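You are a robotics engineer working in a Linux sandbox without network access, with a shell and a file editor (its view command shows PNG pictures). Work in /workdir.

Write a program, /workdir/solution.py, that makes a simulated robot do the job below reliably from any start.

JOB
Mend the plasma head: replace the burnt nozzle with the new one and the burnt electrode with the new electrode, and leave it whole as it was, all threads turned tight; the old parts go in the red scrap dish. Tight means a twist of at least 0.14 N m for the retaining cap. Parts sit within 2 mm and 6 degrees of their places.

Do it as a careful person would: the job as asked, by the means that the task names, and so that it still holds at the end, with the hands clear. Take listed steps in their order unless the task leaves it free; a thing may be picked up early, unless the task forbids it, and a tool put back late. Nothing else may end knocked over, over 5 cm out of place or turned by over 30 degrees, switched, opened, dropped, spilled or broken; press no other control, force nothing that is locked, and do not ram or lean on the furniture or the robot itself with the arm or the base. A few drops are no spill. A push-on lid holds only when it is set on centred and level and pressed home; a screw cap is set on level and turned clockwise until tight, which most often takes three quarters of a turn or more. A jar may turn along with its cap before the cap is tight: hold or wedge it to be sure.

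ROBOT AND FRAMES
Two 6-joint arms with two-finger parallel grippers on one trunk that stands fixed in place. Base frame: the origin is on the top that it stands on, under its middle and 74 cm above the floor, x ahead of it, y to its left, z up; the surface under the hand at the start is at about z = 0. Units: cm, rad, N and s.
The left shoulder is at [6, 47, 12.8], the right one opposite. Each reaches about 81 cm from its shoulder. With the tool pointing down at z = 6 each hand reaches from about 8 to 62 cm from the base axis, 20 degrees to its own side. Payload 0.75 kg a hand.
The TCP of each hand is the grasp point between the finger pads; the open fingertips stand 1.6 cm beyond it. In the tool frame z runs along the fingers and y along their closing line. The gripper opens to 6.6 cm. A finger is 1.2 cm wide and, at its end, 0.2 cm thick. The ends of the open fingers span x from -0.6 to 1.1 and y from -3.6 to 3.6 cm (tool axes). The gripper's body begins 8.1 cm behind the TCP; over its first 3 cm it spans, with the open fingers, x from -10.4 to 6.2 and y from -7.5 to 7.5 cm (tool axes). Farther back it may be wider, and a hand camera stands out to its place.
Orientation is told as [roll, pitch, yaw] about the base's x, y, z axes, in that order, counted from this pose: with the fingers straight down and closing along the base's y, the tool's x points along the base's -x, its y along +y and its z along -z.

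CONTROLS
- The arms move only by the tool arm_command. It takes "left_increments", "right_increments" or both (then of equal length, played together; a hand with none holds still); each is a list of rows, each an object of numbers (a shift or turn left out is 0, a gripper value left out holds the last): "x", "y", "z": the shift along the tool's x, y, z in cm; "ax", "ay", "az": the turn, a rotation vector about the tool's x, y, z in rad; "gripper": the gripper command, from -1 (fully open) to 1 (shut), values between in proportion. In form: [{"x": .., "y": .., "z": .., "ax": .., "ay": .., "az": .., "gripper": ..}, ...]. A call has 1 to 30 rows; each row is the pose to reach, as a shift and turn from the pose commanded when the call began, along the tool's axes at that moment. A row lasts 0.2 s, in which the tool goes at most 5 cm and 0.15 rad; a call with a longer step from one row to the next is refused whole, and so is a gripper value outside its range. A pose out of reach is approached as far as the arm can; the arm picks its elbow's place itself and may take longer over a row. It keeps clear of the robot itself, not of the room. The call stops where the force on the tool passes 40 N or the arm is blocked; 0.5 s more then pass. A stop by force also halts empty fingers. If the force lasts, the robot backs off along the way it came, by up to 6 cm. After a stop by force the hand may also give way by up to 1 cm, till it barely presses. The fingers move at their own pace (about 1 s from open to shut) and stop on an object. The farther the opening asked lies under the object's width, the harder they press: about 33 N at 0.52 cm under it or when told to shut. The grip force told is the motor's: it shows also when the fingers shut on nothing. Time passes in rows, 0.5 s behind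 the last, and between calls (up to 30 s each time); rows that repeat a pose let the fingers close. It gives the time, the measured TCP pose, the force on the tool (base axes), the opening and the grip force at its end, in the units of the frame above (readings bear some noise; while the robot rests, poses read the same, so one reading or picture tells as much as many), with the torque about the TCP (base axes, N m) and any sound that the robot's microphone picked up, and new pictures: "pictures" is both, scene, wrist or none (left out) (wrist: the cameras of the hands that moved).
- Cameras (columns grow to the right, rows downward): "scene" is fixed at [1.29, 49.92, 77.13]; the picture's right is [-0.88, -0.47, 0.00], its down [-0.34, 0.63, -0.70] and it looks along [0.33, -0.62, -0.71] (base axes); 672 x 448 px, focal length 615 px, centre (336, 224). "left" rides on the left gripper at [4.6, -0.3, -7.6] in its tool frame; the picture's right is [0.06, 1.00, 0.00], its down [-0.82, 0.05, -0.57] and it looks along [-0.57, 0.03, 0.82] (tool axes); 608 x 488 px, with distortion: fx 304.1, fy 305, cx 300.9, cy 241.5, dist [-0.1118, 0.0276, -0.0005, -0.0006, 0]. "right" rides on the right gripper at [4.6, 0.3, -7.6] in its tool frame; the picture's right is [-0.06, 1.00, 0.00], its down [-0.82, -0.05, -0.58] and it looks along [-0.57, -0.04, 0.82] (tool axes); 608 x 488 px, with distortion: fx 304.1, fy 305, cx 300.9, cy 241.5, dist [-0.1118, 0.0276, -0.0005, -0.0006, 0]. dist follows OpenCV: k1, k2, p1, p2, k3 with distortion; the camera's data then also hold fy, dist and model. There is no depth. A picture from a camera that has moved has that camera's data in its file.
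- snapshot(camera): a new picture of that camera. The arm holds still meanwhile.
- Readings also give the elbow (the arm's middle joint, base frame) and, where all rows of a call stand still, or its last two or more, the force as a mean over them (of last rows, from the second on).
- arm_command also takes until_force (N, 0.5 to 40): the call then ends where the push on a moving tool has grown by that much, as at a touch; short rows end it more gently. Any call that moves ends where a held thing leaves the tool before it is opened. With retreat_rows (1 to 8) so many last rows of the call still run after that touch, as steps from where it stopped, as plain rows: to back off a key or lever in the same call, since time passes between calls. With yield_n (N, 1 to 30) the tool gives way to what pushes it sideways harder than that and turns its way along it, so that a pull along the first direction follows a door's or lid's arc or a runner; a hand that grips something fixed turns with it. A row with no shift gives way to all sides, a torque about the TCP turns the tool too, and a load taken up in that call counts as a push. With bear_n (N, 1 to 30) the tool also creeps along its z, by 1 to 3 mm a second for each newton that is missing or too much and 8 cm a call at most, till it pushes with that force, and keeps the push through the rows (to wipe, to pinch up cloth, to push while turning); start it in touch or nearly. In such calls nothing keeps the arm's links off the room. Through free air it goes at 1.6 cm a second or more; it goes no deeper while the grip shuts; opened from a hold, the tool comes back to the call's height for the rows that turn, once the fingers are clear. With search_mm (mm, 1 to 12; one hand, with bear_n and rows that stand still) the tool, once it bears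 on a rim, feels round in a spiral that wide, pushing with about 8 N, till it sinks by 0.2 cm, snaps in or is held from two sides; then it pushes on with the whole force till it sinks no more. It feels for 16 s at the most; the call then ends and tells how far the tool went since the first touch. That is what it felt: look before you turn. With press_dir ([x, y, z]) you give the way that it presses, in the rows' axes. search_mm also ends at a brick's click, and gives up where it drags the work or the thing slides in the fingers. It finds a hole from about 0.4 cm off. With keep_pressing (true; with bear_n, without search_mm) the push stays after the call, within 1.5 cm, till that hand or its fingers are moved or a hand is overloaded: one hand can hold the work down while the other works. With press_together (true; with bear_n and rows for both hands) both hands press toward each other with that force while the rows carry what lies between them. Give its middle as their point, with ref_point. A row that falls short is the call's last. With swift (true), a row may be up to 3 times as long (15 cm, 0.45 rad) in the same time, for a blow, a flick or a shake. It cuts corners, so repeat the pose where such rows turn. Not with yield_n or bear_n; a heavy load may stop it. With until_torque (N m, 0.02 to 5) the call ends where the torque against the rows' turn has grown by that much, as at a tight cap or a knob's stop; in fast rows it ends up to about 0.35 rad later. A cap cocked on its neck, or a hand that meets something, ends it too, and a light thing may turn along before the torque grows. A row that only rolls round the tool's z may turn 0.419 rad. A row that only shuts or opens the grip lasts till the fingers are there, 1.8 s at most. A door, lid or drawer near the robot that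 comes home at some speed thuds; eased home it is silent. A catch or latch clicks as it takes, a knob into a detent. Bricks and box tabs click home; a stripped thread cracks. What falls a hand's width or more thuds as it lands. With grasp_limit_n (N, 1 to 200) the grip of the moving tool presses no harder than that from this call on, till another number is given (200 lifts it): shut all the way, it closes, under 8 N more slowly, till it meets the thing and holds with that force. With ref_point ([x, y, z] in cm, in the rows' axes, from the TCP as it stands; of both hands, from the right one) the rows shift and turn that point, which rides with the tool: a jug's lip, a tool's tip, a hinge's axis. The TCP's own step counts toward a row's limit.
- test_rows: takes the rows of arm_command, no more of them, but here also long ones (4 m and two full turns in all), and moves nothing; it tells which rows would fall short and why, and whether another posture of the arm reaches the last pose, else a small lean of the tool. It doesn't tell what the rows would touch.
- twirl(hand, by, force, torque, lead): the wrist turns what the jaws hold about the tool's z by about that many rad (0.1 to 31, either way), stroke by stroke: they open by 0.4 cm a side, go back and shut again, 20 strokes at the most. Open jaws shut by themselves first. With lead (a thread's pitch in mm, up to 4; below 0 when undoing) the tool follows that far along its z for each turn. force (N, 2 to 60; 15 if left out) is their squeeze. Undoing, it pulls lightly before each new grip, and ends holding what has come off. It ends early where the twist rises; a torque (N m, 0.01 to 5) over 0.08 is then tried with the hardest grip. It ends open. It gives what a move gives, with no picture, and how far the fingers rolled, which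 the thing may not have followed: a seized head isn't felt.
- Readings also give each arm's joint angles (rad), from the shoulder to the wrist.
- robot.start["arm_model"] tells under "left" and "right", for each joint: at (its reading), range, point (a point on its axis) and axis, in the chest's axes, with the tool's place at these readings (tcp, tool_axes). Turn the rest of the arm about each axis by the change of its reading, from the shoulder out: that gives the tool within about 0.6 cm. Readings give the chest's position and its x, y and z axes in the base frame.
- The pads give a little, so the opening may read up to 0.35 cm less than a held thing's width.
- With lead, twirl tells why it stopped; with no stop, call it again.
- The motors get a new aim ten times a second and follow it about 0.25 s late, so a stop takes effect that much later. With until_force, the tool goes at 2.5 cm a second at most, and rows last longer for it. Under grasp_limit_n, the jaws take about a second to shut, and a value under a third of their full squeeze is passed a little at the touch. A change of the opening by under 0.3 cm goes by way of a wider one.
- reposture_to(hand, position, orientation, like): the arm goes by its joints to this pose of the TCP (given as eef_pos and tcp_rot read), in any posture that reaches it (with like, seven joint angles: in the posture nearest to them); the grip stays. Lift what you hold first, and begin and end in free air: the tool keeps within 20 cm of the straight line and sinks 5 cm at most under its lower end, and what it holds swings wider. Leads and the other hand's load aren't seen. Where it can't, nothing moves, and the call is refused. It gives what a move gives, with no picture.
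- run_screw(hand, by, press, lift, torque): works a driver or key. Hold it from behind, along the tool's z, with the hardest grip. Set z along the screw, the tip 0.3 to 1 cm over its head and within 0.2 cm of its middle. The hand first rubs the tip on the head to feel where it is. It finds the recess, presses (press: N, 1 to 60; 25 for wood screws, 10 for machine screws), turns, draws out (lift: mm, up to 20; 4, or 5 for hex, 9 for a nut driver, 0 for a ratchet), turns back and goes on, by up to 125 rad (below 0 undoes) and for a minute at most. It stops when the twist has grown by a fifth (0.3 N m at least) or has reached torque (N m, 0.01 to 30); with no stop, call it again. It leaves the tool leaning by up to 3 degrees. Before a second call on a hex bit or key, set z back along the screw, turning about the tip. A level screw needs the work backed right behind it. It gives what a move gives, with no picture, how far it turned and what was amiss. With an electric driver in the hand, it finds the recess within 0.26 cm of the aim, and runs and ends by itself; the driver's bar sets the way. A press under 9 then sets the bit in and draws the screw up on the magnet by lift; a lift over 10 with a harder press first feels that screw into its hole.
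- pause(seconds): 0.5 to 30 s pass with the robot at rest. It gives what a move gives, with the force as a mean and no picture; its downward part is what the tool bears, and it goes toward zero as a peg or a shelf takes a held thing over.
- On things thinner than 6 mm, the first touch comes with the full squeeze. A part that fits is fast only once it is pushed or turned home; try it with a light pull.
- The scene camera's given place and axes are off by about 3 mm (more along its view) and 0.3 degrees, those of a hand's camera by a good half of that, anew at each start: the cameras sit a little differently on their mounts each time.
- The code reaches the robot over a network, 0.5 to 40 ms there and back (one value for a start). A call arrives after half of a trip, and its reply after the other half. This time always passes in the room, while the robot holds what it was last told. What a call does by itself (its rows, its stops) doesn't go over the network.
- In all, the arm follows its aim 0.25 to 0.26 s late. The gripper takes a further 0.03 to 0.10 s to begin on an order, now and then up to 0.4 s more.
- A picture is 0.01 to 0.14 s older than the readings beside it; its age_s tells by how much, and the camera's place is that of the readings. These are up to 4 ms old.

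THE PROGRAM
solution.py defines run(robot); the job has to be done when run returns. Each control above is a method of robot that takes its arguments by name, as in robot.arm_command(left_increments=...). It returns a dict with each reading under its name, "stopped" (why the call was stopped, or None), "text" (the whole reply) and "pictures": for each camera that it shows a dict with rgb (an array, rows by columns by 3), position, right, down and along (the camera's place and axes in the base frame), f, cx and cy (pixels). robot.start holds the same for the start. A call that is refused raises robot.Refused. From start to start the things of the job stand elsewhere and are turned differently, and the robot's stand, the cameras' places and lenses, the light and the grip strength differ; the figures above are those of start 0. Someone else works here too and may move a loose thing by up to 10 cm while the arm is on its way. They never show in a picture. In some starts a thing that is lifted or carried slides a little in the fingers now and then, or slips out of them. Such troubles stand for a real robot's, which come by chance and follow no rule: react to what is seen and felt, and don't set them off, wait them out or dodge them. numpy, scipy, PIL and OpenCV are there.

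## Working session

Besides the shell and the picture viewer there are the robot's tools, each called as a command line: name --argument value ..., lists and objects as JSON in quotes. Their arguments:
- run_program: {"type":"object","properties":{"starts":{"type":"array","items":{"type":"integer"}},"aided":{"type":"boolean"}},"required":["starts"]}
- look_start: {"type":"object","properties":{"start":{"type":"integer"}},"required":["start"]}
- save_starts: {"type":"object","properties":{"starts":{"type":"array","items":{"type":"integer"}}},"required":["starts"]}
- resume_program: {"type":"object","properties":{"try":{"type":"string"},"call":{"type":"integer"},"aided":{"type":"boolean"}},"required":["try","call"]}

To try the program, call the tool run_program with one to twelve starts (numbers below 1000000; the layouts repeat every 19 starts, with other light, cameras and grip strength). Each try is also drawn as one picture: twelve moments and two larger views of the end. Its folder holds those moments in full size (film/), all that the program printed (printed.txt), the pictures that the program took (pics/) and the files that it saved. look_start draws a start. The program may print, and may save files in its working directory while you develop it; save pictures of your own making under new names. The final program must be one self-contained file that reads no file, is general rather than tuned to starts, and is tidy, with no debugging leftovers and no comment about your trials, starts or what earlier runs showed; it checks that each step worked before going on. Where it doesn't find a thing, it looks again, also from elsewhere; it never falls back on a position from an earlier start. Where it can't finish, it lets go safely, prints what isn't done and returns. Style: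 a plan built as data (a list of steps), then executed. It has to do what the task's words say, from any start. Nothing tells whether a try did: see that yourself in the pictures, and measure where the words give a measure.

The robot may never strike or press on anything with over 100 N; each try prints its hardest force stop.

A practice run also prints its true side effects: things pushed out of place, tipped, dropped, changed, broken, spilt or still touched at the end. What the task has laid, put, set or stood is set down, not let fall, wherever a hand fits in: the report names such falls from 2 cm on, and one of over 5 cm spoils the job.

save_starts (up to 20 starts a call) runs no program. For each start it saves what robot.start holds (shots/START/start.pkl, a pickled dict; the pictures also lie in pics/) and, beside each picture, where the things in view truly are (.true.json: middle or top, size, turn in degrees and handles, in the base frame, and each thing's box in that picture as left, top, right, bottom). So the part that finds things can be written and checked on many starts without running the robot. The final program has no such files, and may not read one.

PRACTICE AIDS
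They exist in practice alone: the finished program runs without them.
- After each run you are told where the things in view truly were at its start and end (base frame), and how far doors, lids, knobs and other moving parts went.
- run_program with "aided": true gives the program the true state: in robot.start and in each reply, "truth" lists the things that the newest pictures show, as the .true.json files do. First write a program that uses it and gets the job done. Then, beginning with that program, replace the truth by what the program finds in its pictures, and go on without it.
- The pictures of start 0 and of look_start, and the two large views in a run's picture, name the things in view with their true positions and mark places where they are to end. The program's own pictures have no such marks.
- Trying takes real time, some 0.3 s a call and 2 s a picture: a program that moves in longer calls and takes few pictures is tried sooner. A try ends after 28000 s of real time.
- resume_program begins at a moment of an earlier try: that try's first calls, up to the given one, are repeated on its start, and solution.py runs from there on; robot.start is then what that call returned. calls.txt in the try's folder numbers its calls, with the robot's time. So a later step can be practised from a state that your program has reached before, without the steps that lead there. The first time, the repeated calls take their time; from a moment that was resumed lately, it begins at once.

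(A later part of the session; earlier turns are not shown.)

```bash
cd /workdir && wc -l src/*.py dev/trace.py solution.py
```

```text
    93 src/a_geometry.py
   159 src/b_shapes.py
   107 src/c_parts.py
   177 src/d_vision.py
    62 src/e_finding.py
   237 src/f_arm.py
   203 src/g_bench.py
   195 src/h_handling.py
    74 src/i_turning.py
   109 src/j_plan.py
    54 dev/trace.py
  1470 solution.py
  2940 total
```

```bash
cd /workdir && wc -l src/*.py dev/trace.py && cat src/a_geometry.py src/b_shapes.py src/c_parts.py
```

```text
   93 src/a_geometry.py
  159 src/b_shapes.py
  107 src/c_parts.py
  177 src/d_vision.py
   62 src/e_finding.py
  237 src/f_arm.py
  203 src/g_bench.py
  195 src/h_handling.py
   74 src/i_turning.py
  109 src/j_plan.py
   54 dev/trace.py
 1470 total
"""Mend the plasma head: new electrode and nozzle in, burnt ones in the scrap dish, cap tight.

Units are cm, rad and N.  Poses are 4 x 4 matrices in the base frame.  The arms' readings are only
roughly true, so every fine move is worked out from a model of the part fitted to a fresh picture.
"""
from collections import namedtuple

import cv2
import numpy as np
from scipy.spatial.transform import Rotation

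UP = np.array([0.0, 0.0, 1.0])
TOOL_DOWN = np.diag([-1.0, 1.0, -1.0])


# ------------------------------------------------------------------------------------------ geometry

def pose(position=(0, 0, 0), rotation=None):
    matrix = np.eye(4)
    matrix[:3, 3] = position
    if rotation is not None:
        matrix[:3, :3] = rotation
    return matrix


def turn(vector):
    return cv2.Rodrigues(np.array(vector, float))[0]


def turn_of(rotation):
    return Rotation.from_matrix(rotation).as_rotvec()


def squared(axes):
    """The nearest true rotation to axes that were given in rounded numbers."""
    return Rotation.from_matrix(axes).as_matrix()


def inverse(matrix):
    return pose(-matrix[:3, :3].T @ matrix[:3, 3], matrix[:3, :3].T)


def carry(matrix, points):
    return np.asarray(points, float) @ matrix[:3, :3].T + matrix[:3, 3]


def unit(vectors):
    vectors = np.asarray(vectors, float)
    return vectors / np.maximum(np.linalg.norm(vectors, axis=-1, keepdims=True), 1e-12)


def shifted(matrix, shift):
    return pose(shift) @ matrix


def turned_about(matrix, vector, pivot):
    rotation = turn(vector)
    return pose(pivot - rotation @ pivot, rotation) @ matrix


def between(start, end, share):
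    """The pose that share of the way along the straight move from start to end."""
    rotation = turn(share * turn_of(end[:3, :3] @ start[:3, :3].T)) @ start[:3, :3]
    return pose(start[:3, 3] + share * (end[:3, 3] - start[:3, 3]), rotation)


def turn_onto(source, target):
    """The smallest rotation vector that takes one direction to another."""
    axis = np.cross(source, target)
    return unit(axis) * np.arctan2(np.linalg.norm(axis), np.dot(source, target))


def heading(yaw):
    return np.array([np.cos(yaw), np.sin(yaw), 0.0])


def bearing(start, end):
    return float(np.arctan2(end[1] - start[1], end[0] - start[0]))


def tool_rotation(yaw, lean):
    """Fingers down, then leaning so that their tips point towards the heading yaw."""
    return turn(yaw * UP) @ turn([0, -lean, 0]) @ TOOL_DOWN


def tilt_of(matrix):
    return float(np.arccos(np.clip(matrix[2, 2], -1, 1)))


def apart(a, b):
    return float(np.hypot(a[0] - b[0], a[1] - b[1]))


# -------------------------------------------------------------------------------------------- shapes

# Each finish is the mix of red, green and blue in which it stands out from what lies around it.
PLAIN = np.zeros(3)
DARK = -np.ones(3) / 3
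WHITE = np.ones(3) / 3
BRASS = np.array([0.0, 1.0, -1.0])
COPPER = np.array([1.2, -0.9, -0.3])
RED = np.array([1.0, -1.0, 0.0])
SLATE = np.array([-1.3, -0.9, 1.7])

Edges = namedtuple("Edges", "points along inward finish")


def joined(parts):
    return Edges(*(np.concatenate(field) for field in zip(*parts)))


class Lathe:
    """A turned part. The profile lists (radius, height, finish of the face that follows), going up
    the outside and down the bore."""

    def __init__(self, *profile, spacing=0.14):
        self.corners = np.array([corner[:2] for corner in profile], float)
        self.finishes = [corner[2] for corner in profile]
        self.spacing = spacing
        self.height = self.corners[:, 1].max()
        self.radius = self.corners[:, 0].max()
        self.section = np.zeros((int(self.height * 50) + 3, int(self.radius * 50) + 3), np.uint8)
        mirrored = np.round(self.corners * 50).astype(np.int32)
        cv2.fillPoly(self.section, [mirrored], 1)
        self.section = cv2.erode(self.section, np.ones((5, 5), np.uint8))

    def holds(self, points):
        rows = np.clip(np.round(points[..., 2] * 50), -1, len(self.section) - 1).astype(int)
        columns = np.minimum(np.hypot(points[..., 0], points[..., 1]) * 50 + 0.5, self.section.shape[1] - 1)
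        return self.section[rows, columns.astype(int)] > 0

    def edges(self, eye):
        faces = unit(np.roll(self.corners, -1, axis=0) - self.corners)
        found = []
        for index in range(len(self.corners)):
            found += [self._rim(index, faces, eye), self._flanks(index, faces, eye)]
        return joined(part for part in found if part)

    def _rim(self, index, faces, eye):
        radius, height = self.corners[index]
        before, after = self.finishes[index - 1], self.finishes[index]
        if radius < 0.05 or not (before.any() or after.any()):
            return None
        angles = np.linspace(0, 2 * np.pi, max(16, int(2 * np.pi * radius / self.spacing)), endpoint=False)
        outward = np.stack([np.cos(angles), np.sin(angles), 0 * angles], axis=1)
        points = radius * outward + height * UP
        sight = unit(eye - points)
        (ar, az), (br, bz) = faces[index - 1], faces[index]
        sees_before = np.sum((az * outward - ar * UP) * sight, axis=1) > 0
        sees_after = np.sum((bz * outward - br * UP) * sight, axis=1) > 0
        both = sees_before & sees_after
        finish = np.where(both[:, None], after - before, np.where(sees_after[:, None], after, before))
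        inward = np.where(sees_after[:, None], br * outward + bz * UP, -ar * outward - az * UP)
        convex = ar * bz - az * br > 0
        keep = (both | (convex & (sees_before | sees_after))) & finish.any(axis=1)
        return Edges(points[keep], np.cross(UP, outward)[keep], inward[keep], finish[keep])

    def _flanks(self, index, faces, eye):
        (radius, height), (dr, dz) = self.corners[index], faces[index]
        length = np.linalg.norm(self.corners[(index + 1) % len(self.corners)] - self.corners[index])
        if dz < 0.2 or length < 0.3 or not self.finishes[index].any():
            return None
        cosine = (radius + dr / dz * (eye[2] - height)) / max(np.hypot(eye[0], eye[1]), 1e-6)
        if abs(cosine) > 0.97:
            return None
        steps = np.arange(0.1, length - 0.05, self.spacing)[:, None]
        ones = np.ones_like(steps)
        sides = []
        for sign in (-1, 1):
            outward = heading(np.arctan2(eye[1], eye[0]) + sign * np.arccos(cosine))
            along = dr * outward + dz * UP
            sides.append(Edges(radius * outward + height * UP + steps * along, ones * along,
                               ones * (dr * UP - dz * outward), ones * self.finishes[index]))
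        return joined(sides)


class Prism:
    """A convex solid between two polygons, of which only the outline is looked for."""

    def __init__(self, bottom, top, finish=PLAIN, spacing=0.35):
        bottom, top = np.array(bottom, float), np.array(top, float)
        count = len(bottom)
        self.middle = (bottom.mean(axis=0) + top.mean(axis=0)) / 2
        following = np.roll(np.arange(count), -1)
        normals = np.vstack([np.cross(bottom[following] - bottom, top - bottom),
                             np.cross(bottom[1] - bottom[0], bottom[2] - bottom[0]),
                             np.cross(top[1] - top[0], top[2] - top[0])])
        anchors = np.vstack([bottom, bottom[:1], top[:1]])
        self.normals = unit(normals) * np.sign(np.sum(normals * (anchors - self.middle), axis=1))[:, None]
        self.offsets = np.sum(self.normals * anchors, axis=1)
        self.seams = []
        for i, j in enumerate(following):
            self.seams += [(bottom[i], bottom[j], i, count), (top[i], top[j], i, count + 1),
                           (bottom[j], top[j], i, j)]
        self.finish, self.spacing = finish, spacing

    def holds(self, points):
        return (points @ self.normals.T < self.offsets - 0.04).all(axis=-1)

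    def edges(self, eye):
        facing = self.normals @ eye > self.offsets
        return joined(segment(a, b, self.middle, self.finish, self.spacing)
                      for a, b, one, other in self.seams if facing[one] != facing[other])


class Decal:
    """A flat patch of another finish."""

    def __init__(self, corners, finish, spacing=0.25):
        corners = np.array(corners, float)
        self.outline = joined(segment(a, b, corners.mean(axis=0), finish, spacing)
                              for a, b in zip(corners, np.roll(corners, -1, axis=0)))

    def holds(self, points):
        return np.zeros(points.shape[:-1], bool)

    def edges(self, eye):
        return self.outline


class Group:
    def __init__(self, *members):
        self.members = [member if isinstance(member, tuple) else (member, np.eye(4)) for member in members]

    def holds(self, points):
        return np.any([shape.holds(carry(inverse(place), points)) for shape, place in self.members], axis=0)

    def edges(self, eye):
        return joined(placed(shape.edges(carry(inverse(place), eye)), place) for shape, place in self.members)


def placed(edges, place):
    rotation = place[:3, :3].T
    return Edges(carry(place, edges.points), edges.along @ rotation, edges.inward @ rotation, edges.finish)


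def segment(start, end, inside, finish, spacing):
    count = max(1, int(np.linalg.norm(end - start) / spacing)) if finish.any() else 0
    points = start + (end - start) * ((np.arange(count) + 1) / (count + 1))[:, None]
    ones = np.ones((count, 1))
    return Edges(points, ones * unit(end - start), unit(inside - points), ones * finish)


def rectangle(x0, x1, y0, y1, z):
    return [(x0, y0, z), (x1, y0, z), (x1, y1, z), (x0, y1, z)]


def box(half_x, half_y, z0, z1, finish=PLAIN):
    return Prism(rectangle(-half_x, half_x, -half_y, half_y, z0),
                 rectangle(-half_x, half_x, -half_y, half_y, z1), finish)


# --------------------------------------------------------------------------------------------- parts

Tint = namedtuple("Tint", "hues saturation values")
COPPER_TINT = Tint((12, 33), 0.36, (0.17, 2))
BRASS_TINT = Tint((34, 54), 0.36, (0.17, 2))
RED_TINT = Tint((-14, 10), 0.33, (0.17, 2))
BURNT_TINT = Tint((-30, 45), 0.08, (0.04, 0.3))

HEAD = Group(
    box(7.02, 6.02, 0, 1.38, SLATE),
    Decal(rectangle(-4.56, 4.56, -5.88, -3.96, 1.39), WHITE),
    box(3.5, 3.5, 1, 5),
    Lathe((0, 5, PLAIN), (2.5, 5, PLAIN), (2.52, 8.01, DARK), (2.52, 8.81, PLAIN), (2.5, 10, PLAIN),
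          (1.87, 10.13, BRASS), (1.87, 11.12, BRASS), (1.79, 11.2, BRASS), (1.385, 11.2, PLAIN),
          (1.385, 10, PLAIN), (0, 10, PLAIN)))
SWIRL_RING = Lathe((0.73, 10, PLAIN), (1.25, 10, PLAIN), (1.28, 11.51, RED), (1.28, 11.75, PLAIN),
                   (1.25, 11.9, PLAIN), (1.05, 11.9, PLAIN), (1.05, 12.8, PLAIN), (0.8, 12.8, DARK / 2),
                   (0.73, 12.68, DARK / 2))
CAP = Lathe((1.85, 0, PLAIN), (2.45, 0, DARK), (2.45, 2.89, DARK), (2.41, 2.91, BRASS), (1.73, 4.4, BRASS),
            (1.3, 4.4, BRASS), (1.3, 3.3, PLAIN), (1.85, 2.9, PLAIN))
DISH = Prism(rectangle(-6.1, 6.1, -6.1, 6.1, 0.1), rectangle(-6.5, 6.5, -6.5, 6.5, 2.8), RED)
DISH_FLOOR = 0.4


def nozzle_shape(finish):
    return Lathe((0, 0, PLAIN), (1.39, 0, finish), (1.47, 0.08, finish), (1.47, 0.98, finish),
                 (1.245, 1.06, finish), (1.245, 2.84, finish), (0.4, 4.04, finish), (0, 4.04, finish), spacing=0.1)


def electrode_shape(finish):
    return Lathe((0, 0, finish), (0.55, 0, finish), (0.65, 0.1, finish), (0.65, 4.07, finish),
                 (0.43, 4.6, finish), (0, 4.6, finish), spacing=0.08)


def fingers_shape(opening):
    """Both fingers in the tool frame, each with the knuckle that hides its root."""
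    members = []
    for side in (-1, 1):
        def section(x0, x1, y0, y1, z):
            return rectangle(x0, x1, side * (opening / 2 + y0), side * (opening / 2 + y1), z)
        members += [Prism(section(-0.11, 0.87, -0.01, 0.2, 1.6), section(-2.33, 2.04, 0.6, 3.03, -4.5), DARK, 0.15),
                    Prism(section(-2.33, 3.2, 0.6, 4.5, -5.2), section(-2.33, 3.2, 0.6, 4.5, -6.2))]
    return Group(*members)


def rings(corners):
    return np.array([radius * heading(angle) + height * UP
                     for radius, height in corners for angle in np.arange(16) * np.pi / 8])


THREAD_PATCH = rings([(1.87, 10.1), (1.87, 11.2)])


def upright(yaws=(0,)):
    return [pose(rotation=turn(yaw * UP)) for yaw in yaws]


class Thing:
    """Something on the bench.  The patch outlines its tinted region; the rests are the ways it can stand."""

    def __init__(self, name, shape, tint, patch, rests, slack, least_fill):
        self.name, self.shape, self.tint, self.patch, self.rests = name, shape, tint, np.array(patch), rests
        self.slack, self.least_fill = slack, least_fill
        self.place = None

    @property
    def position(self):
        return self.place[:3, 3]


class Part(Thing):
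    """A piece of the head.  Its foot goes in by way of the stops, which are heights in free air, and the pushes,
    where the head guides it, and ends at the seat.  The pinch is the height on the part at which it is held."""

    def __init__(self, name, shape, tint, patch, stops, pushes, seat, pinch, width, squeeze):
        super().__init__(name, shape, tint, rings(patch), upright(), slack=1.0, least_fill=0.4)
        self.stops, self.pushes, self.seat = stops, pushes, seat
        self.pinch, self.width, self.squeeze = pinch, width, squeeze


def nozzle(name, finish, tint):
    shape = nozzle_shape(finish)
    return Part(name, shape, tint, shape.corners, stops=(15.6, 13.9, 13.2), pushes=(12.45, 11.85), seat=11.9,
                pinch=1.8, width=2.5, squeeze=15)


def electrode(name, finish, tint, pinch):
    shape = electrode_shape(finish)
    return Part(name, shape, tint, shape.corners, stops=(14.0, 13.2), pushes=(12.3, 11.3, 10.5), seat=10.0,
                pinch=pinch, width=1.3, squeeze=15)


def retaining_cap():
    return Part("retaining cap", CAP, BRASS_TINT, CAP.corners[3:5], stops=(16.9, 14.6, 13.3),
                pushes=(12.0, 11.1, 10.5), seat=10.1, pinch=1.4, width=4.9, squeeze=20)


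def plasma_head():
    return Thing("plasma head", HEAD, BRASS_TINT, THREAD_PATCH, upright(np.arange(24) * np.pi / 12), slack=2.0,
                 least_fill=0.15)


def scrap_dish():
    return Thing("scrap dish", DISH, RED_TINT, rectangle(-6.5, 6.5, -6.5, 6.5, 2.8) + rectangle(-6, 6, -6, 6, 0),
                 upright(np.arange(8) * np.pi / 16), slack=4.5, least_fill=0.25)
```

```bash
cd /workdir && cat src/d_vision.py src/e_finding.py
```

```text
# -------------------------------------------------------------------------------------------- vision

class View:
    """One picture with its camera."""

    def __init__(self, picture):
        rgb = np.asarray(picture["rgb"])[..., :3].astype(np.float32)
        axes = np.array([picture["right"], picture["down"], picture["along"]], float).T
        self.camera = pose(picture["position"], squared(axes))
        self.focal = np.array([picture["f"], picture.get("fy", picture["f"])], float)
        self.centre = np.array([picture["cx"], picture["cy"]], float)
        self.lens = np.array(picture.get("dist", np.zeros(5)), float)
        self.size = np.array(rgb.shape[1::-1])
        self.rgb = cv2.GaussianBlur(rgb * (170 / self._grey(rgb)), (0, 0), 0.7)
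        self.smooth = cv2.GaussianBlur(self.rgb, (0, 0), 1.5)
        self.hsv = cv2.cvtColor(self.rgb / 255, cv2.COLOR_RGB2HSV)

    @staticmethod
    def _grey(rgb):
        pixels = rgb[::4, ::4].reshape(-1, 3) + 1
        top, low = pixels.max(axis=1), pixels.min(axis=1)
        pale = (low > 0.72 * top) & (top < 250) & (top > 0.6 * np.percentile(top, 90))
        return np.median(pixels[pale] if pale.sum() > 50 else pixels, axis=0)

    def project(self, points):
        local = carry(inverse(self.camera), points)
        depth = np.maximum(local[..., 2], 0.5)
        x, y = np.clip(local[..., 0] / depth, -2, 2), np.clip(local[..., 1] / depth, -2, 2)
        k1, k2, p1, p2, k3 = self.lens
        r2 = x * x + y * y
        radial = 1 + r2 * (k1 + r2 * (k2 + r2 * k3))
        return np.stack([x * radial + 2 * p1 * x * y + p2 * (r2 + 2 * x * x),
                         y * radial + 2 * p2 * x * y + p1 * (r2 + 2 * y * y)], axis=-1) * self.focal + self.centre

    def rays(self, pixels):
        flat = (np.asarray(pixels, float).reshape(-1, 1, 2) - self.centre) / self.focal
        flat = cv2.undistortPoints(flat, np.eye(3), self.lens).reshape(-1, 2)
        return unit(np.c_[flat, np.ones(len(flat))] @ self.camera[:3, :3].T)

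    def on_level(self, pixels, height):
        rays, eye = self.rays(pixels), self.camera[:3, 3]
        return eye + rays * ((height - eye[2]) / np.minimum(rays[:, 2], -1e-3))[:, None]

    def scale_at(self, point):
        """Pixels to the cm."""
        return self.focal[0] / max(carry(inverse(self.camera), point)[2], 1.0)

    def shows(self, pixels, margin=3):
        return ((pixels > margin) & (pixels < self.size - 1 - margin)).all(axis=-1)

    def sample(self, pixels, image=None):
        return cv2.remap(self.rgb if image is None else image, pixels.astype(np.float32), None,
                         cv2.INTER_LINEAR, borderMode=cv2.BORDER_REPLICATE)


RAY_STEPS = np.r_[0.12, 0.25, 0.4, 0.6, np.arange(0.85, 14, 0.4)]
Marks = namedtuple("Marks", "pixels normals finish slopes")


class Fit(namedtuple("Fit", "place count total")):
    """A fitted pose, with how many of the marks that should show lie on edges."""

    @property
    def share(self):
        return self.count / max(self.total, 1)

    @property
    def merit(self):
        return self.count - 0.7 * (self.total - self.count)


def hidden(points, eye, obstacles):
    reach = np.linalg.norm(eye - points, axis=1)[:, None]
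    steps = np.minimum(RAY_STEPS, reach - 1.0)
    path = points[:, None] + unit(eye - points)[:, None] * steps[..., None]
    blocked = np.zeros(len(points), bool)
    for shape, place in obstacles:
        blocked |= shape.holds(carry(inverse(place), path)).any(axis=1)
    return blocked


def marks_of(view, shape, place, pivot, obstacles):
    """Where the shape's edges should show, and how they move with a shift and a turn about the pivot."""
    eye = view.camera[:3, 3]
    edges = placed(shape.edges(carry(inverse(place), eye)), place)
    pixels = view.project(edges.points)
    keep = view.shows(pixels)
    keep[keep] = ~hidden(edges.points[keep], eye, [(shape, place), *obstacles])
    edges, pixels = Edges(*(field[keep] for field in edges)), pixels[keep]
    moves = np.stack([(view.project(edges.points + 1e-3 * axis) - pixels) / 1e-3 for axis in np.eye(3)], axis=2)
    along = unit(np.einsum("nij,nj->ni", moves, edges.along))
    normals = along[:, ::-1] * [-1, 1]
    normals *= np.sign(np.einsum("ni,nij,nj->n", normals, moves, edges.inward))[:, None]
    slopes = np.einsum("ni,nij->nj", normals, moves)
    return Marks(pixels, normals, edges.finish, np.c_[slopes, np.cross(edges.points - pivot, slopes)])


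def edge_offsets(view, marks, width):
    """For each mark, the offset along its normal to the likeliest edge, and that edge's weight."""
    steps = np.arange(-np.ceil(2.5 * width) - 2, np.ceil(2.5 * width) + 2.1, 0.5)
    along = marks.normals[:, ::-1] * [-1, 1]
    line = marks.pixels[:, None] + marks.normals[:, None] * steps[:, None]
    colours = sum(view.sample(line + side * along[:, None]) for side in (-1, 0, 1)) / 3
    profile = np.einsum("nsc,nc->ns", colours, marks.finish)
    rise = (profile[:, 3:] - profile[:, :-3]) / 1.5
    left, middle, right = rise[:, :-2], rise[:, 1:-1], rise[:, 2:]
    where = steps[2:-3] + 0.25 + 0.25 * (left - right) / np.minimum(left - 2 * middle + right, -1e-6)
    strength = np.where((middle >= left) & (middle > right), np.clip((middle - 2) / 10, 0, None), 0)
    score = np.sqrt(strength) * np.exp(-0.5 * np.minimum((where / width) ** 2, 60))
    rows, best = np.arange(len(score)), score.argmax(axis=1)
    weight = np.minimum(strength[rows, best], 1)
    return np.where(weight > 0, where[rows, best], 0), weight


def best_shifts(view, marks, span, count):
    """The shifts in the picture, within the span, that lay most marks on edges, each with its score."""
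    smooth = view.smooth
    pick = slice(None, None, max(1, len(marks.pixels) // 150))
    pixels, normals, finish = marks.pixels[pick], marks.normals[pick], marks.finish[pick]
    steps = np.arange(-span, span + 1, 2.0)
    grid = np.stack(np.meshgrid(steps, steps), axis=-1).reshape(-1, 2)
    spots = pixels[:, None] + grid
    rise = view.sample(spots + 1.5 * normals[:, None], smooth) - view.sample(spots - 1.5 * normals[:, None], smooth)
    score = np.tanh(np.einsum("nsc,nc->ns", rise, finish) / 20).clip(-0.2, 1).mean(axis=0)
    score *= 1 - 0.15 * np.sum(grid ** 2, axis=1) / span ** 2
    table = score.reshape(len(steps), -1).astype(np.float32)
    peaks = np.flatnonzero(table >= cv2.dilate(table, np.ones((5, 5), np.uint8)))
    return [(score[peak], grid[peak]) for peak in peaks[np.argsort(-score[peaks])[:count]]]


def refine(shape, start, guess, sights, pivot, information, widths):
    """Pull a shape onto the edges in the pictures, held back towards the guess by the information."""
    place = start
    for width in widths:
        centre = carry(place @ inverse(guess), pivot)
        rows = []
        for view, obstacles in sights:
            marks = marks_of(view, shape, place, centre, obstacles)
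            if len(marks.pixels):
                rows.append((marks.slopes, *edge_offsets(view, marks, width)))
        if not rows:
            return Fit(guess, 0, 0)
        slopes, offsets, weights = (np.concatenate(column) for column in zip(*rows))
        so_far = np.r_[centre - pivot, turn_of(place[:3, :3] @ guess[:3, :3].T)]
        step = np.zeros(6)
        for scale in (1.2 * width, 0.7 * width, 0.5 * width):
            trust = weights / (1 + ((offsets - slopes @ step) / scale) ** 2) ** 2 / (1.5 * width) ** 2
            normal = slopes.T @ (slopes * trust[:, None]) + information
            step = np.linalg.solve(normal, slopes.T @ (trust * offsets) - information @ so_far)
        place = shifted(turned_about(place, step[3:], centre), step[:3])
    agreeing = (np.abs(offsets - slopes @ step) < 1.0) & (weights > 0.15)
    return Fit(place, int(agreeing.sum()), len(agreeing))


def fit(shape, guess, sights, pivot, spread, span=0, frame=np.eye(3)):
    """Fit a shape to pictures, each given with the obstacles that may hide it.  The spread tells how far
    the guess may be off, as three shifts and three turns about the pivot, along the axes of the frame."""
    axes = np.kron(np.eye(2), frame)
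    information = axes @ np.diag(1 / np.square(spread)) @ axes.T
    starts = [guess]
    view, obstacles = sights[0]
    marks = marks_of(view, shape, guess, pivot, obstacles)
    if span and len(marks.pixels) > 10:
        normal = marks.slopes.T @ marks.slopes + 10 * information
        steps = [np.linalg.solve(normal, marks.slopes.T @ (marks.normals @ shift))
                 for _, shift in best_shifts(view, marks, span, 3)]
        starts = [shifted(turned_about(guess, step[3:], pivot), step[:3]) for step in steps]
    best = None
    for start in starts:
        result = refine(shape, start, guess, sights, pivot, information, (5, 4, 3, 2, 1.4, 1, 1))
        if best is None or result.merit > best.merit:
            best = result
        if best.share > 0.7:
            break
    return best


# ------------------------------------------------------------------------------------------- finding

BENCH_X, BENCH_Y = (0.0, 50.0), (-48.0, 48.0)
LEAST_SHARE = 0.45


def on_bench(point):
    return BENCH_X[0] < point[0] < BENCH_X[1] and BENCH_Y[0] < point[1] < BENCH_Y[1]


def convincing(found):
    return found.share > LEAST_SHARE and found.count > 40


def blobs(view, tint):
    """The middle and the area, in pixels, of each region of that tint."""
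    hue, saturation, value = np.moveaxis(view.hsv, 2, 0)
    mask = (((hue - tint.hues[0]) % 360 < tint.hues[1] - tint.hues[0]) & (saturation > tint.saturation)
            & (value > tint.values[0]) & (value < tint.values[1]))
    mask = cv2.morphologyEx(mask.astype(np.uint8), cv2.MORPH_CLOSE, np.ones((3, 3), np.uint8))
    _, _, stats, middles = cv2.connectedComponentsWithStats(mask)
    return [(middle, area) for middle, area in zip(middles[1:], stats[1:, cv2.CC_STAT_AREA]) if area >= 10]


def guesses(view, thing):
    """The poses in which the thing would make one of the blobs, each with how much of its patch that fills."""
    for pixel, area in blobs(view, thing.tint):
        for rest in thing.rests:
            middle = carry(rest, thing.patch.mean(axis=0))
            spot = view.on_level(pixel, middle[2])[0]
            if on_bench(spot):
                guess = shifted(rest, spot - middle)
                outline = cv2.convexHull(view.project(carry(guess, thing.patch)).astype(np.float32))
                fill = area / max(cv2.contourArea(outline), 1.0)
                if thing.least_fill < fill < 1.6:
                    yield guess, fill


def search(view, thing, obstacles=()):
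    """The fits of a thing anywhere in a picture, the best first."""
    trials = []
    for guess, fill in guesses(view, thing):
        marks = marks_of(view, thing.shape, guess, guess[:3, 3], ())
        if len(marks.pixels) > 20:
            span = min(4 + thing.slack * view.scale_at(guess[:3, 3]), 50)
            trials.append((best_shifts(view, marks, span, 1)[0][0], guess, span))
    spread = [thing.slack, thing.slack, 0.4, 0.02, 0.02, 0.2]
    fits = [fit(thing.shape, guess, [(view, obstacles)], guess[:3, 3], spread, span)
            for _, guess, span in sorted(trials, key=lambda trial: -trial[0])[:6]]
    return sorted(filter(convincing, fits), key=lambda found: -found.merit)


def room_map(view, points):
    """For a grid of points on the bench, 1 cm apart, how far the nearest thing or hidden place is."""
    pixels = view.project(points)
    _, saturation, value = np.moveaxis(view.sample(pixels, view.hsv), 2, 0)
    plain = view.shows(pixels) & (saturation < 0.14)
    level = np.median(value[plain]) if plain.any() else 1.0
    plain &= (value > 0.62 * level) & (value < 1.25 * level)
    return cv2.distanceTransform(np.pad(plain, 1).astype(np.uint8), cv2.DIST_L2, 5)[1:-1, 1:-1]
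```

```bash
cd /workdir && cat src/f_arm.py src/g_bench.py
```

```text
# ---------------------------------------------------------------------------------------------- arms

PINCH = np.array([0.35, 0.0, 1.3])
WIDE_OPEN = 6.6
TRAVEL_HEIGHT = 22.0
FAST, SLOW, CREEP = 3.5, 1.0, 0.25
# How far a joint's command has to lie beyond it before it moves: backwards, forwards.
JOINT_LAG = np.array([[-3, -21, -8, -4, -4, -4], [3, 9, 8, 4, 4, 4]]) / 1000


class Trouble(Exception):
    """A step did not work out."""


class Missing(Trouble):
    """A thing is not where it was thought to be."""

    def __init__(self, thing):
        super().__init__(f"the {thing.name} is not where it was")
        self.thing = thing


class Arm:
    """One arm with its hand and camera.  Its poses are the true ones as far as they are known: the skew and the
    lift, found by looking at the upright head, make up for what the readings get wrong."""

    def __init__(self, robot, side):
        self.robot, self.side = robot, side
        start = robot.start
        model = start["arm_model"][side]
        chest = pose(start["chest position"], squared(np.transpose(start["chest axes"])))
        self.joints = [index for index, (low, high) in enumerate(model["range"]) if high > low]
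        self.zero = np.array(model["at"])[self.joints]
        self.range = np.array(model["range"])[self.joints]
        self.points = carry(chest, np.array(model["point"])[self.joints])
        self.axes = unit(np.array(model["axis"])[self.joints]) @ chest[:3, :3].T
        self.tip = chest @ pose(model["tcp"], squared(np.transpose(model["tool_axes"])))
        self.shoulder = self.points[1]
        self.skew, self.lift, self.levelled = np.eye(3), 0.0, False
        self.lag = JOINT_LAG.copy()
        self.held = self.grip = None
        self.aim = self._take(start)
        view = View(start["pictures"][side])
        self.told_mount = self.mount = inverse(self.aim) @ view.camera
        self.mount_merit = 0.0
        self.calibrate_camera(view)

    # Kinematics

    def _chain(self, angles, true):
        rotation, shift, axes, points = np.eye(3), np.zeros(3), [], []
        for axis, point, change in zip(self.axes, self.points, angles - self.zero):
            axes.append(rotation @ axis)
            points.append(rotation @ point + shift)
            wrist, step = rotation, turn(axis * change)
            rotation, shift = rotation @ step, shift + rotation @ (point - step @ point)
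        tool = pose(shift, rotation) @ self.tip
        slopes = np.vstack([np.cross(axes, tool[:3, 3] - points).T, np.transpose(axes)])
        if true:
            tool = pose(tool[:3, 3] + self.lift * UP, wrist @ self.skew @ wrist.T @ tool[:3, :3])
        return tool, slopes, wrist

    def _solve(self, goal, angles, true=True):
        for _ in range(40):
            tool, slopes, _ = self._chain(angles, true)
            error = np.r_[goal[:3, 3] - tool[:3, 3], turn_of(goal[:3, :3] @ tool[:3, :3].T)]
            if np.abs(error * [1, 1, 1, 20, 20, 20]).max() < 2e-3:
                return angles
            step = np.linalg.lstsq(slopes, error, rcond=1e-5)[0]
            angles = np.clip(angles + step / max(1, np.abs(step).max() / 0.4), *self.range.T)
        return None

    def reaches(self, goal, least_bend=0.5):
        """Whether the arm reaches a pose with its elbow and wrist well bent."""
        wrist = goal[:3, 3] - 20 * goal[:3, 2]
        if not 20 < np.linalg.norm(wrist - self.shoulder) < 62:
            return False
        swing = (bearing(self.shoulder, wrist) - bearing(self.shoulder, self.points[4])) * self.axes[0, 2]
        angles = self._solve(goal, np.array([self.zero[0] + swing, 0.2, 1.4, 0.0, 1.4, 0.0]))
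        return angles is not None and angles[2] > least_bend and 0.4 < angles[4] < 2.1 and abs(angles[3]) < 1.3

    @property
    def tool(self):
        return self._chain(self.angles, True)[0]

    def true_up(self, rotation, lift):
        """Take in that the tool is truly turned by so much more, and so much higher, than was thought."""
        wrist = self._chain(self.angles, False)[2]
        self.skew = wrist.T @ rotation @ wrist @ self.skew
        self.lift += lift
        self.levelled = True

    # Readings

    def _take(self, reply):
        def reading(name):
            return np.array(reply[f"{self.side}_{name}"], float)
        read = pose(reading("eef_pos"), Rotation.from_euler("xyz", reading("tcp_rot")).as_matrix() @ TOOL_DOWN)
        self._follow(read, reading("joint angles")[self.joints])
        self.opening = float(reading("gripper_width"))
        self.twist = float(reading("ft_torque") @ read[:3, 2])
        return read

    def _follow(self, read, near):
        angles = self._solve(read, near, true=False)
        self.angles = near if angles is None else angles

    def look(self):
        view = View(self.robot.snapshot(camera=self.side)["pictures"][self.side])
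        self._follow(view.camera @ inverse(self.told_mount), self.angles)
        view.camera = self.tool @ self.mount
        return view

    def fingers(self):
        return fingers_shape(self.opening), self.tool

    def calibrate_camera(self, view):
        """Find the camera's place on the hand from where the open fingers show."""
        shape, tool = self.fingers()
        found = fit(shape, tool, [(view, ())], view.camera[:3, 3], [0.2] * 3 + [0.002] * 3, span=16)
        if found.merit > self.mount_merit:
            self.mount, self.mount_merit = inverse(found.place) @ view.camera, found.merit

    # Moves

    def _send(self, aims, opening=None, **options):
        """Command a list of poses, as the readings count them.  Tells why the arm stopped short, if it did."""
        for first in range(0, len(aims), 30):
            rows = []
            for aim in aims[first:first + 30]:
                step = inverse(self.aim) @ aim
                numbers = np.r_[step[:3, 3], turn_of(step[:3, :3])].round(5)
                rows.append(dict(zip(("x", "y", "z", "ax", "ay", "az"), numbers.tolist())))
                if opening is not None:
                    rows[-1]["gripper"] = 1 - 2 * opening / WIDE_OPEN
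            reply = self.robot.arm_command(**{f"{self.side}_increments": rows}, **options)
            read = self._take(reply)
            self.aim = read if reply["stopped"] else aim
            if self.held and opening is None and self.opening < self.held.width - 0.55:
                raise Trouble(f"the {self.held.name} has left the fingers")
            if reply["stopped"]:
                return reply["stopped"]
        return None

    def _lead(self, path):
        """The commands that take the tool along a path, each joint's running ahead by its lag; with the joints'
        last angles and the ways they last went."""
        angles = anchor = self.angles
        way, aims = np.zeros(6), []
        for tool in path:
            angles = self._solve(tool, angles)
            if angles is None:
                raise Trouble(f"the {self.side} arm cannot reach that far")
            going = np.abs(angles - anchor) > 0.0006
            way, anchor = np.where(going, np.sign(angles - anchor), way), np.where(going, angles, anchor)
            lag = self.lag.mean(axis=0) + way * (self.lag[1] - self.lag[0]) / 2
            aims.append(self._chain(angles + lag, False)[0])
        return aims, angles, way

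    def move(self, *goals, step=SLOW, free=True, opening=None):
        """Go along straight lines, so many cm a row.  Slow moves in free air teach the lags."""
        start, path = self.tool, []
        for goal in goals:
            length = np.linalg.norm(goal[:3, 3] - start[:3, 3])
            angle = np.linalg.norm(turn_of(goal[:3, :3] @ start[:3, :3].T))
            count = int(np.ceil(max(length / step, angle / (0.03 * step), 1e-3)))
            shares = (np.arange(count) + 1) / count
            if count > 2 and step > SLOW:
                shares = np.r_[shares[:-1], 1 - 0.4 / count, 1 - 0.1 / count, 1]
            path += [between(start, goal, share) for share in shares]
            start = goal
        aims, angles, way = self._lead(path)
        stopped = self._send(aims, opening)
        if stopped:
            raise Trouble(f"the {self.side} arm was stopped: {stopped}")
        if free and step <= SLOW:
            self.lag += 0.4 * (angles - self.angles) * np.array([way < 0, way > 0])
            self.lag = np.clip(self.lag, JOINT_LAG - 0.008, JOINT_LAG + 0.008)

    def settle(self, goal, point=PINCH, sideways=0.07, height=0.15):
        """Move in free air until that point of the tool is where it is asked to be."""
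        for _ in range(4):
            self.move(goal)
            error = carry(self.tool, point) - carry(goal, point)
            if np.hypot(error[0], error[1]) < sideways and abs(error[2]) < height:
                break

    def aloft(self, tool):
        return shifted(tool, max(0.0, TRAVEL_HEIGHT - tool[2, 3]) * UP)

    def within_reach(self, tool):
        """The same place with the least lean away from the shoulder that lets the arm reach it."""
        sideways = np.cross(heading(bearing(self.shoulder, tool[:3, 3])), UP)
        for lean in np.arange(0, 0.8, 0.05):
            leaning = turned_about(tool, lean * sideways, carry(tool, PINCH))
            if self.reaches(leaning):
                return leaning
        return tool

    def travel(self, goal, opening=None):
        """Go to a pose over the top of everything on the bench."""
        if apart(goal[:3, 3], self.tool[:3, 3]) < 4 and goal[2, 3] > self.tool[2, 3] - 1:
            stations = [goal]
        else:
            stations = [self.within_reach(self.aloft(end)) for end in (self.tool, goal)] + [goal]
        self.move(*stations, step=FAST, opening=opening)

    def go_home(self):
        outward = np.sign(self.shoulder[1])
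        home = pose(self.shoulder * [1, 1, 0] + [26, -2 * outward, 26], tool_rotation(-0.4 * outward, 0))
        if apart(home[:3, 3], self.tool[:3, 3]) > 3:
            self.travel(home, None if self.held else WIDE_OPEN)

    def at_rest(self):
        """The command under which the joints neither creep nor push."""
        return self._chain(self.angles + self.lag.mean(axis=0), False)[0]

    def shut(self, squeeze):
        self._send([self.at_rest()] * 5, 0.0, grasp_limit_n=squeeze)

    def release(self, opening):
        self.held = self.grip = None
        self._send([self.at_rest()] * 3, min(opening, WIDE_OPEN))

    def spin(self, angle, step=0.4, **options):
        """Roll the hand about its own axis, clockwise as seen from the wrist."""
        count = int(np.ceil(abs(angle) / step)) or 1
        return self._send([self.aim @ pose(rotation=turn(UP * angle * (row + 1) / count)) for row in range(count)],
                          **options)

    def orbit(self, centre, angle, step, **options):
        """Swing the hand about an upright axis, anticlockwise as seen from above."""
        count = int(np.ceil(abs(angle) / step)) or 1
        path = [turned_about(self.tool, UP * angle * (row + 1) / count, centre) for row in range(count)]
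        return self._send(self._lead(path)[0], **options)


# ------------------------------------------------------------------------------------ knowing the bench

MAST = (0.0, 0.0, 6.0, 14.0)
HAND_OUTLINE = np.array([(x, y, -8.1) for x in (-6, 0, 6.2) for y in (-7.5, -4, 0, 4, 7.5)]
                        + [(-10.4, y, -8.1) for y in (-3, 0, 3)] + [(6.5, 0, -6.5)])
FINGER_OUTLINE = np.array([(0.4, 0.2, 1.6), (0.2, 1.1, -0.4), (-1.4, 1.0, -2.0), (1.6, 2.0, -2.2), (2.0, 3.0, -4.5),
                           (-2.3, 3.0, -4.5)])
LOOKOUTS = ((30, 22), (16, 22), (30, 6), (16, 4), (32, 36), (28, -6))


class Bench:
    """Where things are, kept up to date from pictures."""

    def __init__(self, robot):
        self.robot = robot
        self.arms = [Arm(robot, side) for side in ("left", "right")]
        self.head, self.dish, self.cap = plasma_head(), scrap_dish(), retaining_cap()
        self.burnt_nozzle = nozzle("burnt nozzle", DARK, BURNT_TINT)
        self.burnt_electrode = electrode("burnt electrode", DARK, BURNT_TINT, pinch=3.5)
        self.new_nozzle = nozzle("new nozzle", COPPER, COPPER_TINT)
        self.new_electrode = electrode("new electrode", COPPER, COPPER_TINT, pinch=3.0)
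        self.parts = [self.burnt_electrode, self.new_electrode, self.burnt_nozzle, self.new_nozzle, self.cap]
        self.mounted = {}
        for part in (self.burnt_electrode, self.burnt_nozzle, self.cap):
            self.mount(part, pose(part.seat * UP))

    def mount(self, part, offset):
        """Note a part's pose on the head, or with None that it is off."""
        self.mounted.pop(part, None)
        if offset is not None:
            self.mounted[part] = offset
        self.head.shape = self.assembly()
        capped = self.cap in self.mounted
        self.head.patch = carry(self.mounted[self.cap], self.cap.patch) if capped else THREAD_PATCH
        self.put_head(self.head.place)

    def put_head(self, place):
        self.head.place = place
        for part, offset in self.mounted.items():
            part.place = None if place is None else place @ offset

    def assembly(self, without=None):
        """The head with what shows of the parts on it."""
        shown = {part: offset for part, offset in self.mounted.items() if part is not without}
        if self.burnt_nozzle in self.mounted or self.new_nozzle in self.mounted:
            outer = [(part.shape, offset) for part, offset in shown.items() if part.width > 2]
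            return Group(HEAD, *outer)
        return Group(HEAD, SWIRL_RING, *((part.shape, offset) for part, offset in shown.items()))

    def loose_parts(self):
        held = [arm.held for arm in self.arms]
        return [part for part in self.parts if part.place is not None and part not in [*self.mounted, *held]]

    def obstacles(self, thing, arm=None):
        """What may hide a thing."""
        found = []
        if thing is not self.head and self.head.place is not None:
            found.append((self.assembly(without=thing), self.head.place))
        if arm:
            found.append(arm.fingers())
            if arm.held not in (None, thing):
                found.append((arm.held.shape, arm.tool @ arm.grip))
        return found

    # Looking from afar

    def scene(self):
        return View(self.robot.snapshot(camera="scene")["pictures"]["scene"])

    def spot(self, view, thing, arm=None):
        """Look for a thing all over a picture, passing over what is known to be another."""
        others = [part.position for part in self.loose_parts() if part is not thing and part.tint == thing.tint]
        for found in search(view, thing, self.obstacles(thing, arm)):
            if found.share > 0.75 or all(apart(found.place[:3, 3], other) > 1.5 for other in others):
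                return found
        return None

    def locate(self, *things):
        """Find things with the scene camera, and what it does not show with the hands' cameras."""
        for arm in self.arms:
            arm.go_home()
        missing = self._note(self.scene(), things)
        for x, y in LOOKOUTS:
            for arm in self.arms:
                if missing:
                    outward = np.sign(arm.shoulder[1])
                    place = np.array([x, outward * y, 26.0])
                    arm.travel(arm.within_reach(pose(place, tool_rotation(bearing(arm.shoulder, place), -0.1))))
                    missing = self._note(arm.look(), missing, arm)
                    arm.go_home()
        if missing:
            raise Trouble(f"the {missing[0].name} is nowhere to be seen")

    def _note(self, view, things, arm=None):
        missing = []
        for thing in things:
            found = self.spot(view, thing, arm)
            if found is None:
                missing.append(thing)
            elif thing is self.head:
                self.put_head(pose(found.place[:3, 3] * [1, 1, 0], turn(bearing((0, 0), found.place[:2, 0]) * UP)))
            else:
                thing.place = found.place
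        return missing

    # Looking from close by

    def see_head(self, arm, rough=False):
        """Take a picture and fit the head in it.  As the head stands upright on the bench, whatever tilt and
        height it seems to have are errors of the arm."""
        view, centre = arm.look(), arm.tool[:3, 3]
        obstacles = self.obstacles(self.head, arm)
        if rough:
            found = fit(self.head.shape, self.head.place, [(view, obstacles)], centre, [1] * 3 + [0.07] * 3, span=50)
            if found.share < 0.6:
                found = max([found, *search(view, self.head, obstacles)], key=lambda other: other.merit)
            guess, spread = found.place, [0.3] * 3 + [0.03] * 3
        else:
            guess, spread = self.head.place, [0.2] * 3 + [0.012, 0.012, 0.04]
        obstacles += [(part.shape, guess @ offset) for part, offset in self.mounted.items()]
        found = fit(HEAD, guess, [(view, obstacles + [(SWIRL_RING, guess)])], centre, spread)
        if not convincing(found):
            if not rough:
                return self.see_head(arm, rough=True)
            raise Missing(self.head)
        error = turn(turn_onto(found.place[:3, 2], UP))
        if not arm.levelled:
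            yaw = turn_of(self.head.place[:3, :3] @ (error @ found.place[:3, :3]).T)[2]
            error = turn(np.clip(yaw, -0.11, 0.11) * UP) @ error
        place = turned_about(found.place, turn_of(error), centre)
        arm.true_up(error, -place[2, 3])
        self.put_head(shifted(place, -place[2, 3] * UP))
        view.camera = arm.tool @ arm.mount
        return view

    def see_mounted(self, arm, part, view):
        """How a part sits on the head, or None if it is not there."""
        found = fit(part.shape, part.place, [(view, self.obstacles(part, arm))], part.position + 1.5 * UP,
                    [0.04, 0.04, 0.4, 0.03, 0.03, 0.001], span=12)
        if not convincing(found):
            return None
        self.mount(part, inverse(self.head.place) @ found.place)
        return self.mounted[part]

    def see_loose(self, arm, thing, rough=False):
        view = arm.look()
        if rough:
            found = self.spot(view, thing, arm)
            guess, spread = found and found.place, [0.6, 0.6, 0.4, 0.03, 0.03, 0.05]
        else:
            guess, spread = thing.place, [0.3, 0.3, 0.2, 0.02, 0.02, 0.001]
        if guess is not None:
            found = fit(thing.shape, guess, [(view, self.obstacles(thing, arm))], guess[:3, 3], spread, span=16)
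        if guess is None or not convincing(found):
            raise Missing(thing)
        thing.place = found.place

    def see_held(self, arm, view):
        """Find how the held part sits in the fingers.  Tells whether it could be made out."""
        part, tool = arm.held, arm.tool
        found = fit(part.shape, tool @ arm.grip, [(view, self.obstacles(part, arm))], carry(tool, PINCH),
                    [0.25, 0.05, 0.25, 0.04, 0.1, 0.002], span=20, frame=tool[:3, :3])
        if convincing(found):
            arm.grip = inverse(tool) @ found.place
            part.place = found.place
        return convincing(found)

    # Room

    def clearance(self, tool, part):
        """How far the open hand stays from everything but the part that it is at."""
        jaws = FINGER_OUTLINE + [0, opening_for(part) / 2, 0]
        points = carry(tool, np.vstack([HAND_OUTLINE, jaws, jaws * [1, -1, 1]]))
        posts = [MAST] + [(*other.position[:2], other.shape.radius, other.position[2] + other.shape.height)
                          for other in self.loose_parts() if other is not part]
        if apart(carry(tool, PINCH), self.head.position) > 2:
            posts += [(*self.head.position[:2], radius, top) for radius, top in ((2.6, 16), (5, 5.2), (9, 1.5))]
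        posts = np.array(posts)
        sideways = np.linalg.norm(points[:, None, :2] - posts[:, :2], axis=2) - posts[:, 2]
        return float(np.maximum(sideways, points[:, 2:] - posts[:, 3]).min())

    def free_spots(self):
        """Places on the bench with room to stand a part, the handiest first."""
        for arm in self.arms:
            arm.go_home()
        grid = np.stack(np.meshgrid(np.arange(4.0, 48), np.arange(-40.0, 41), [0.0], indexing="ij"), axis=-1)[:, :, 0]
        room = room_map(self.scene(), grid)
        for thing, radius in [(self.head, 9), (self.dish, 8), *((part, 4) for part in self.loose_parts())]:
            room = np.minimum(room, np.linalg.norm((grid - thing.position)[..., :2], axis=-1) - radius)
        distance = np.linalg.norm(grid - self.head.position, axis=-1)
        cost = distance + 6 * np.maximum(6 - room, 0) + 2 * np.maximum(grid[..., 0] - self.head.position[0], 0)
        spots = []
        for index in np.argsort(cost, axis=None):
            point = grid.reshape(-1, 3)[index]
            if room.flat[index] >= 3.5 and all(apart(point, other) > 3 for other in spots):
                spots.append(point)
        return spots


def opening_for(part):
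    return min(part.width + 2.2, WIDE_OPEN)
```

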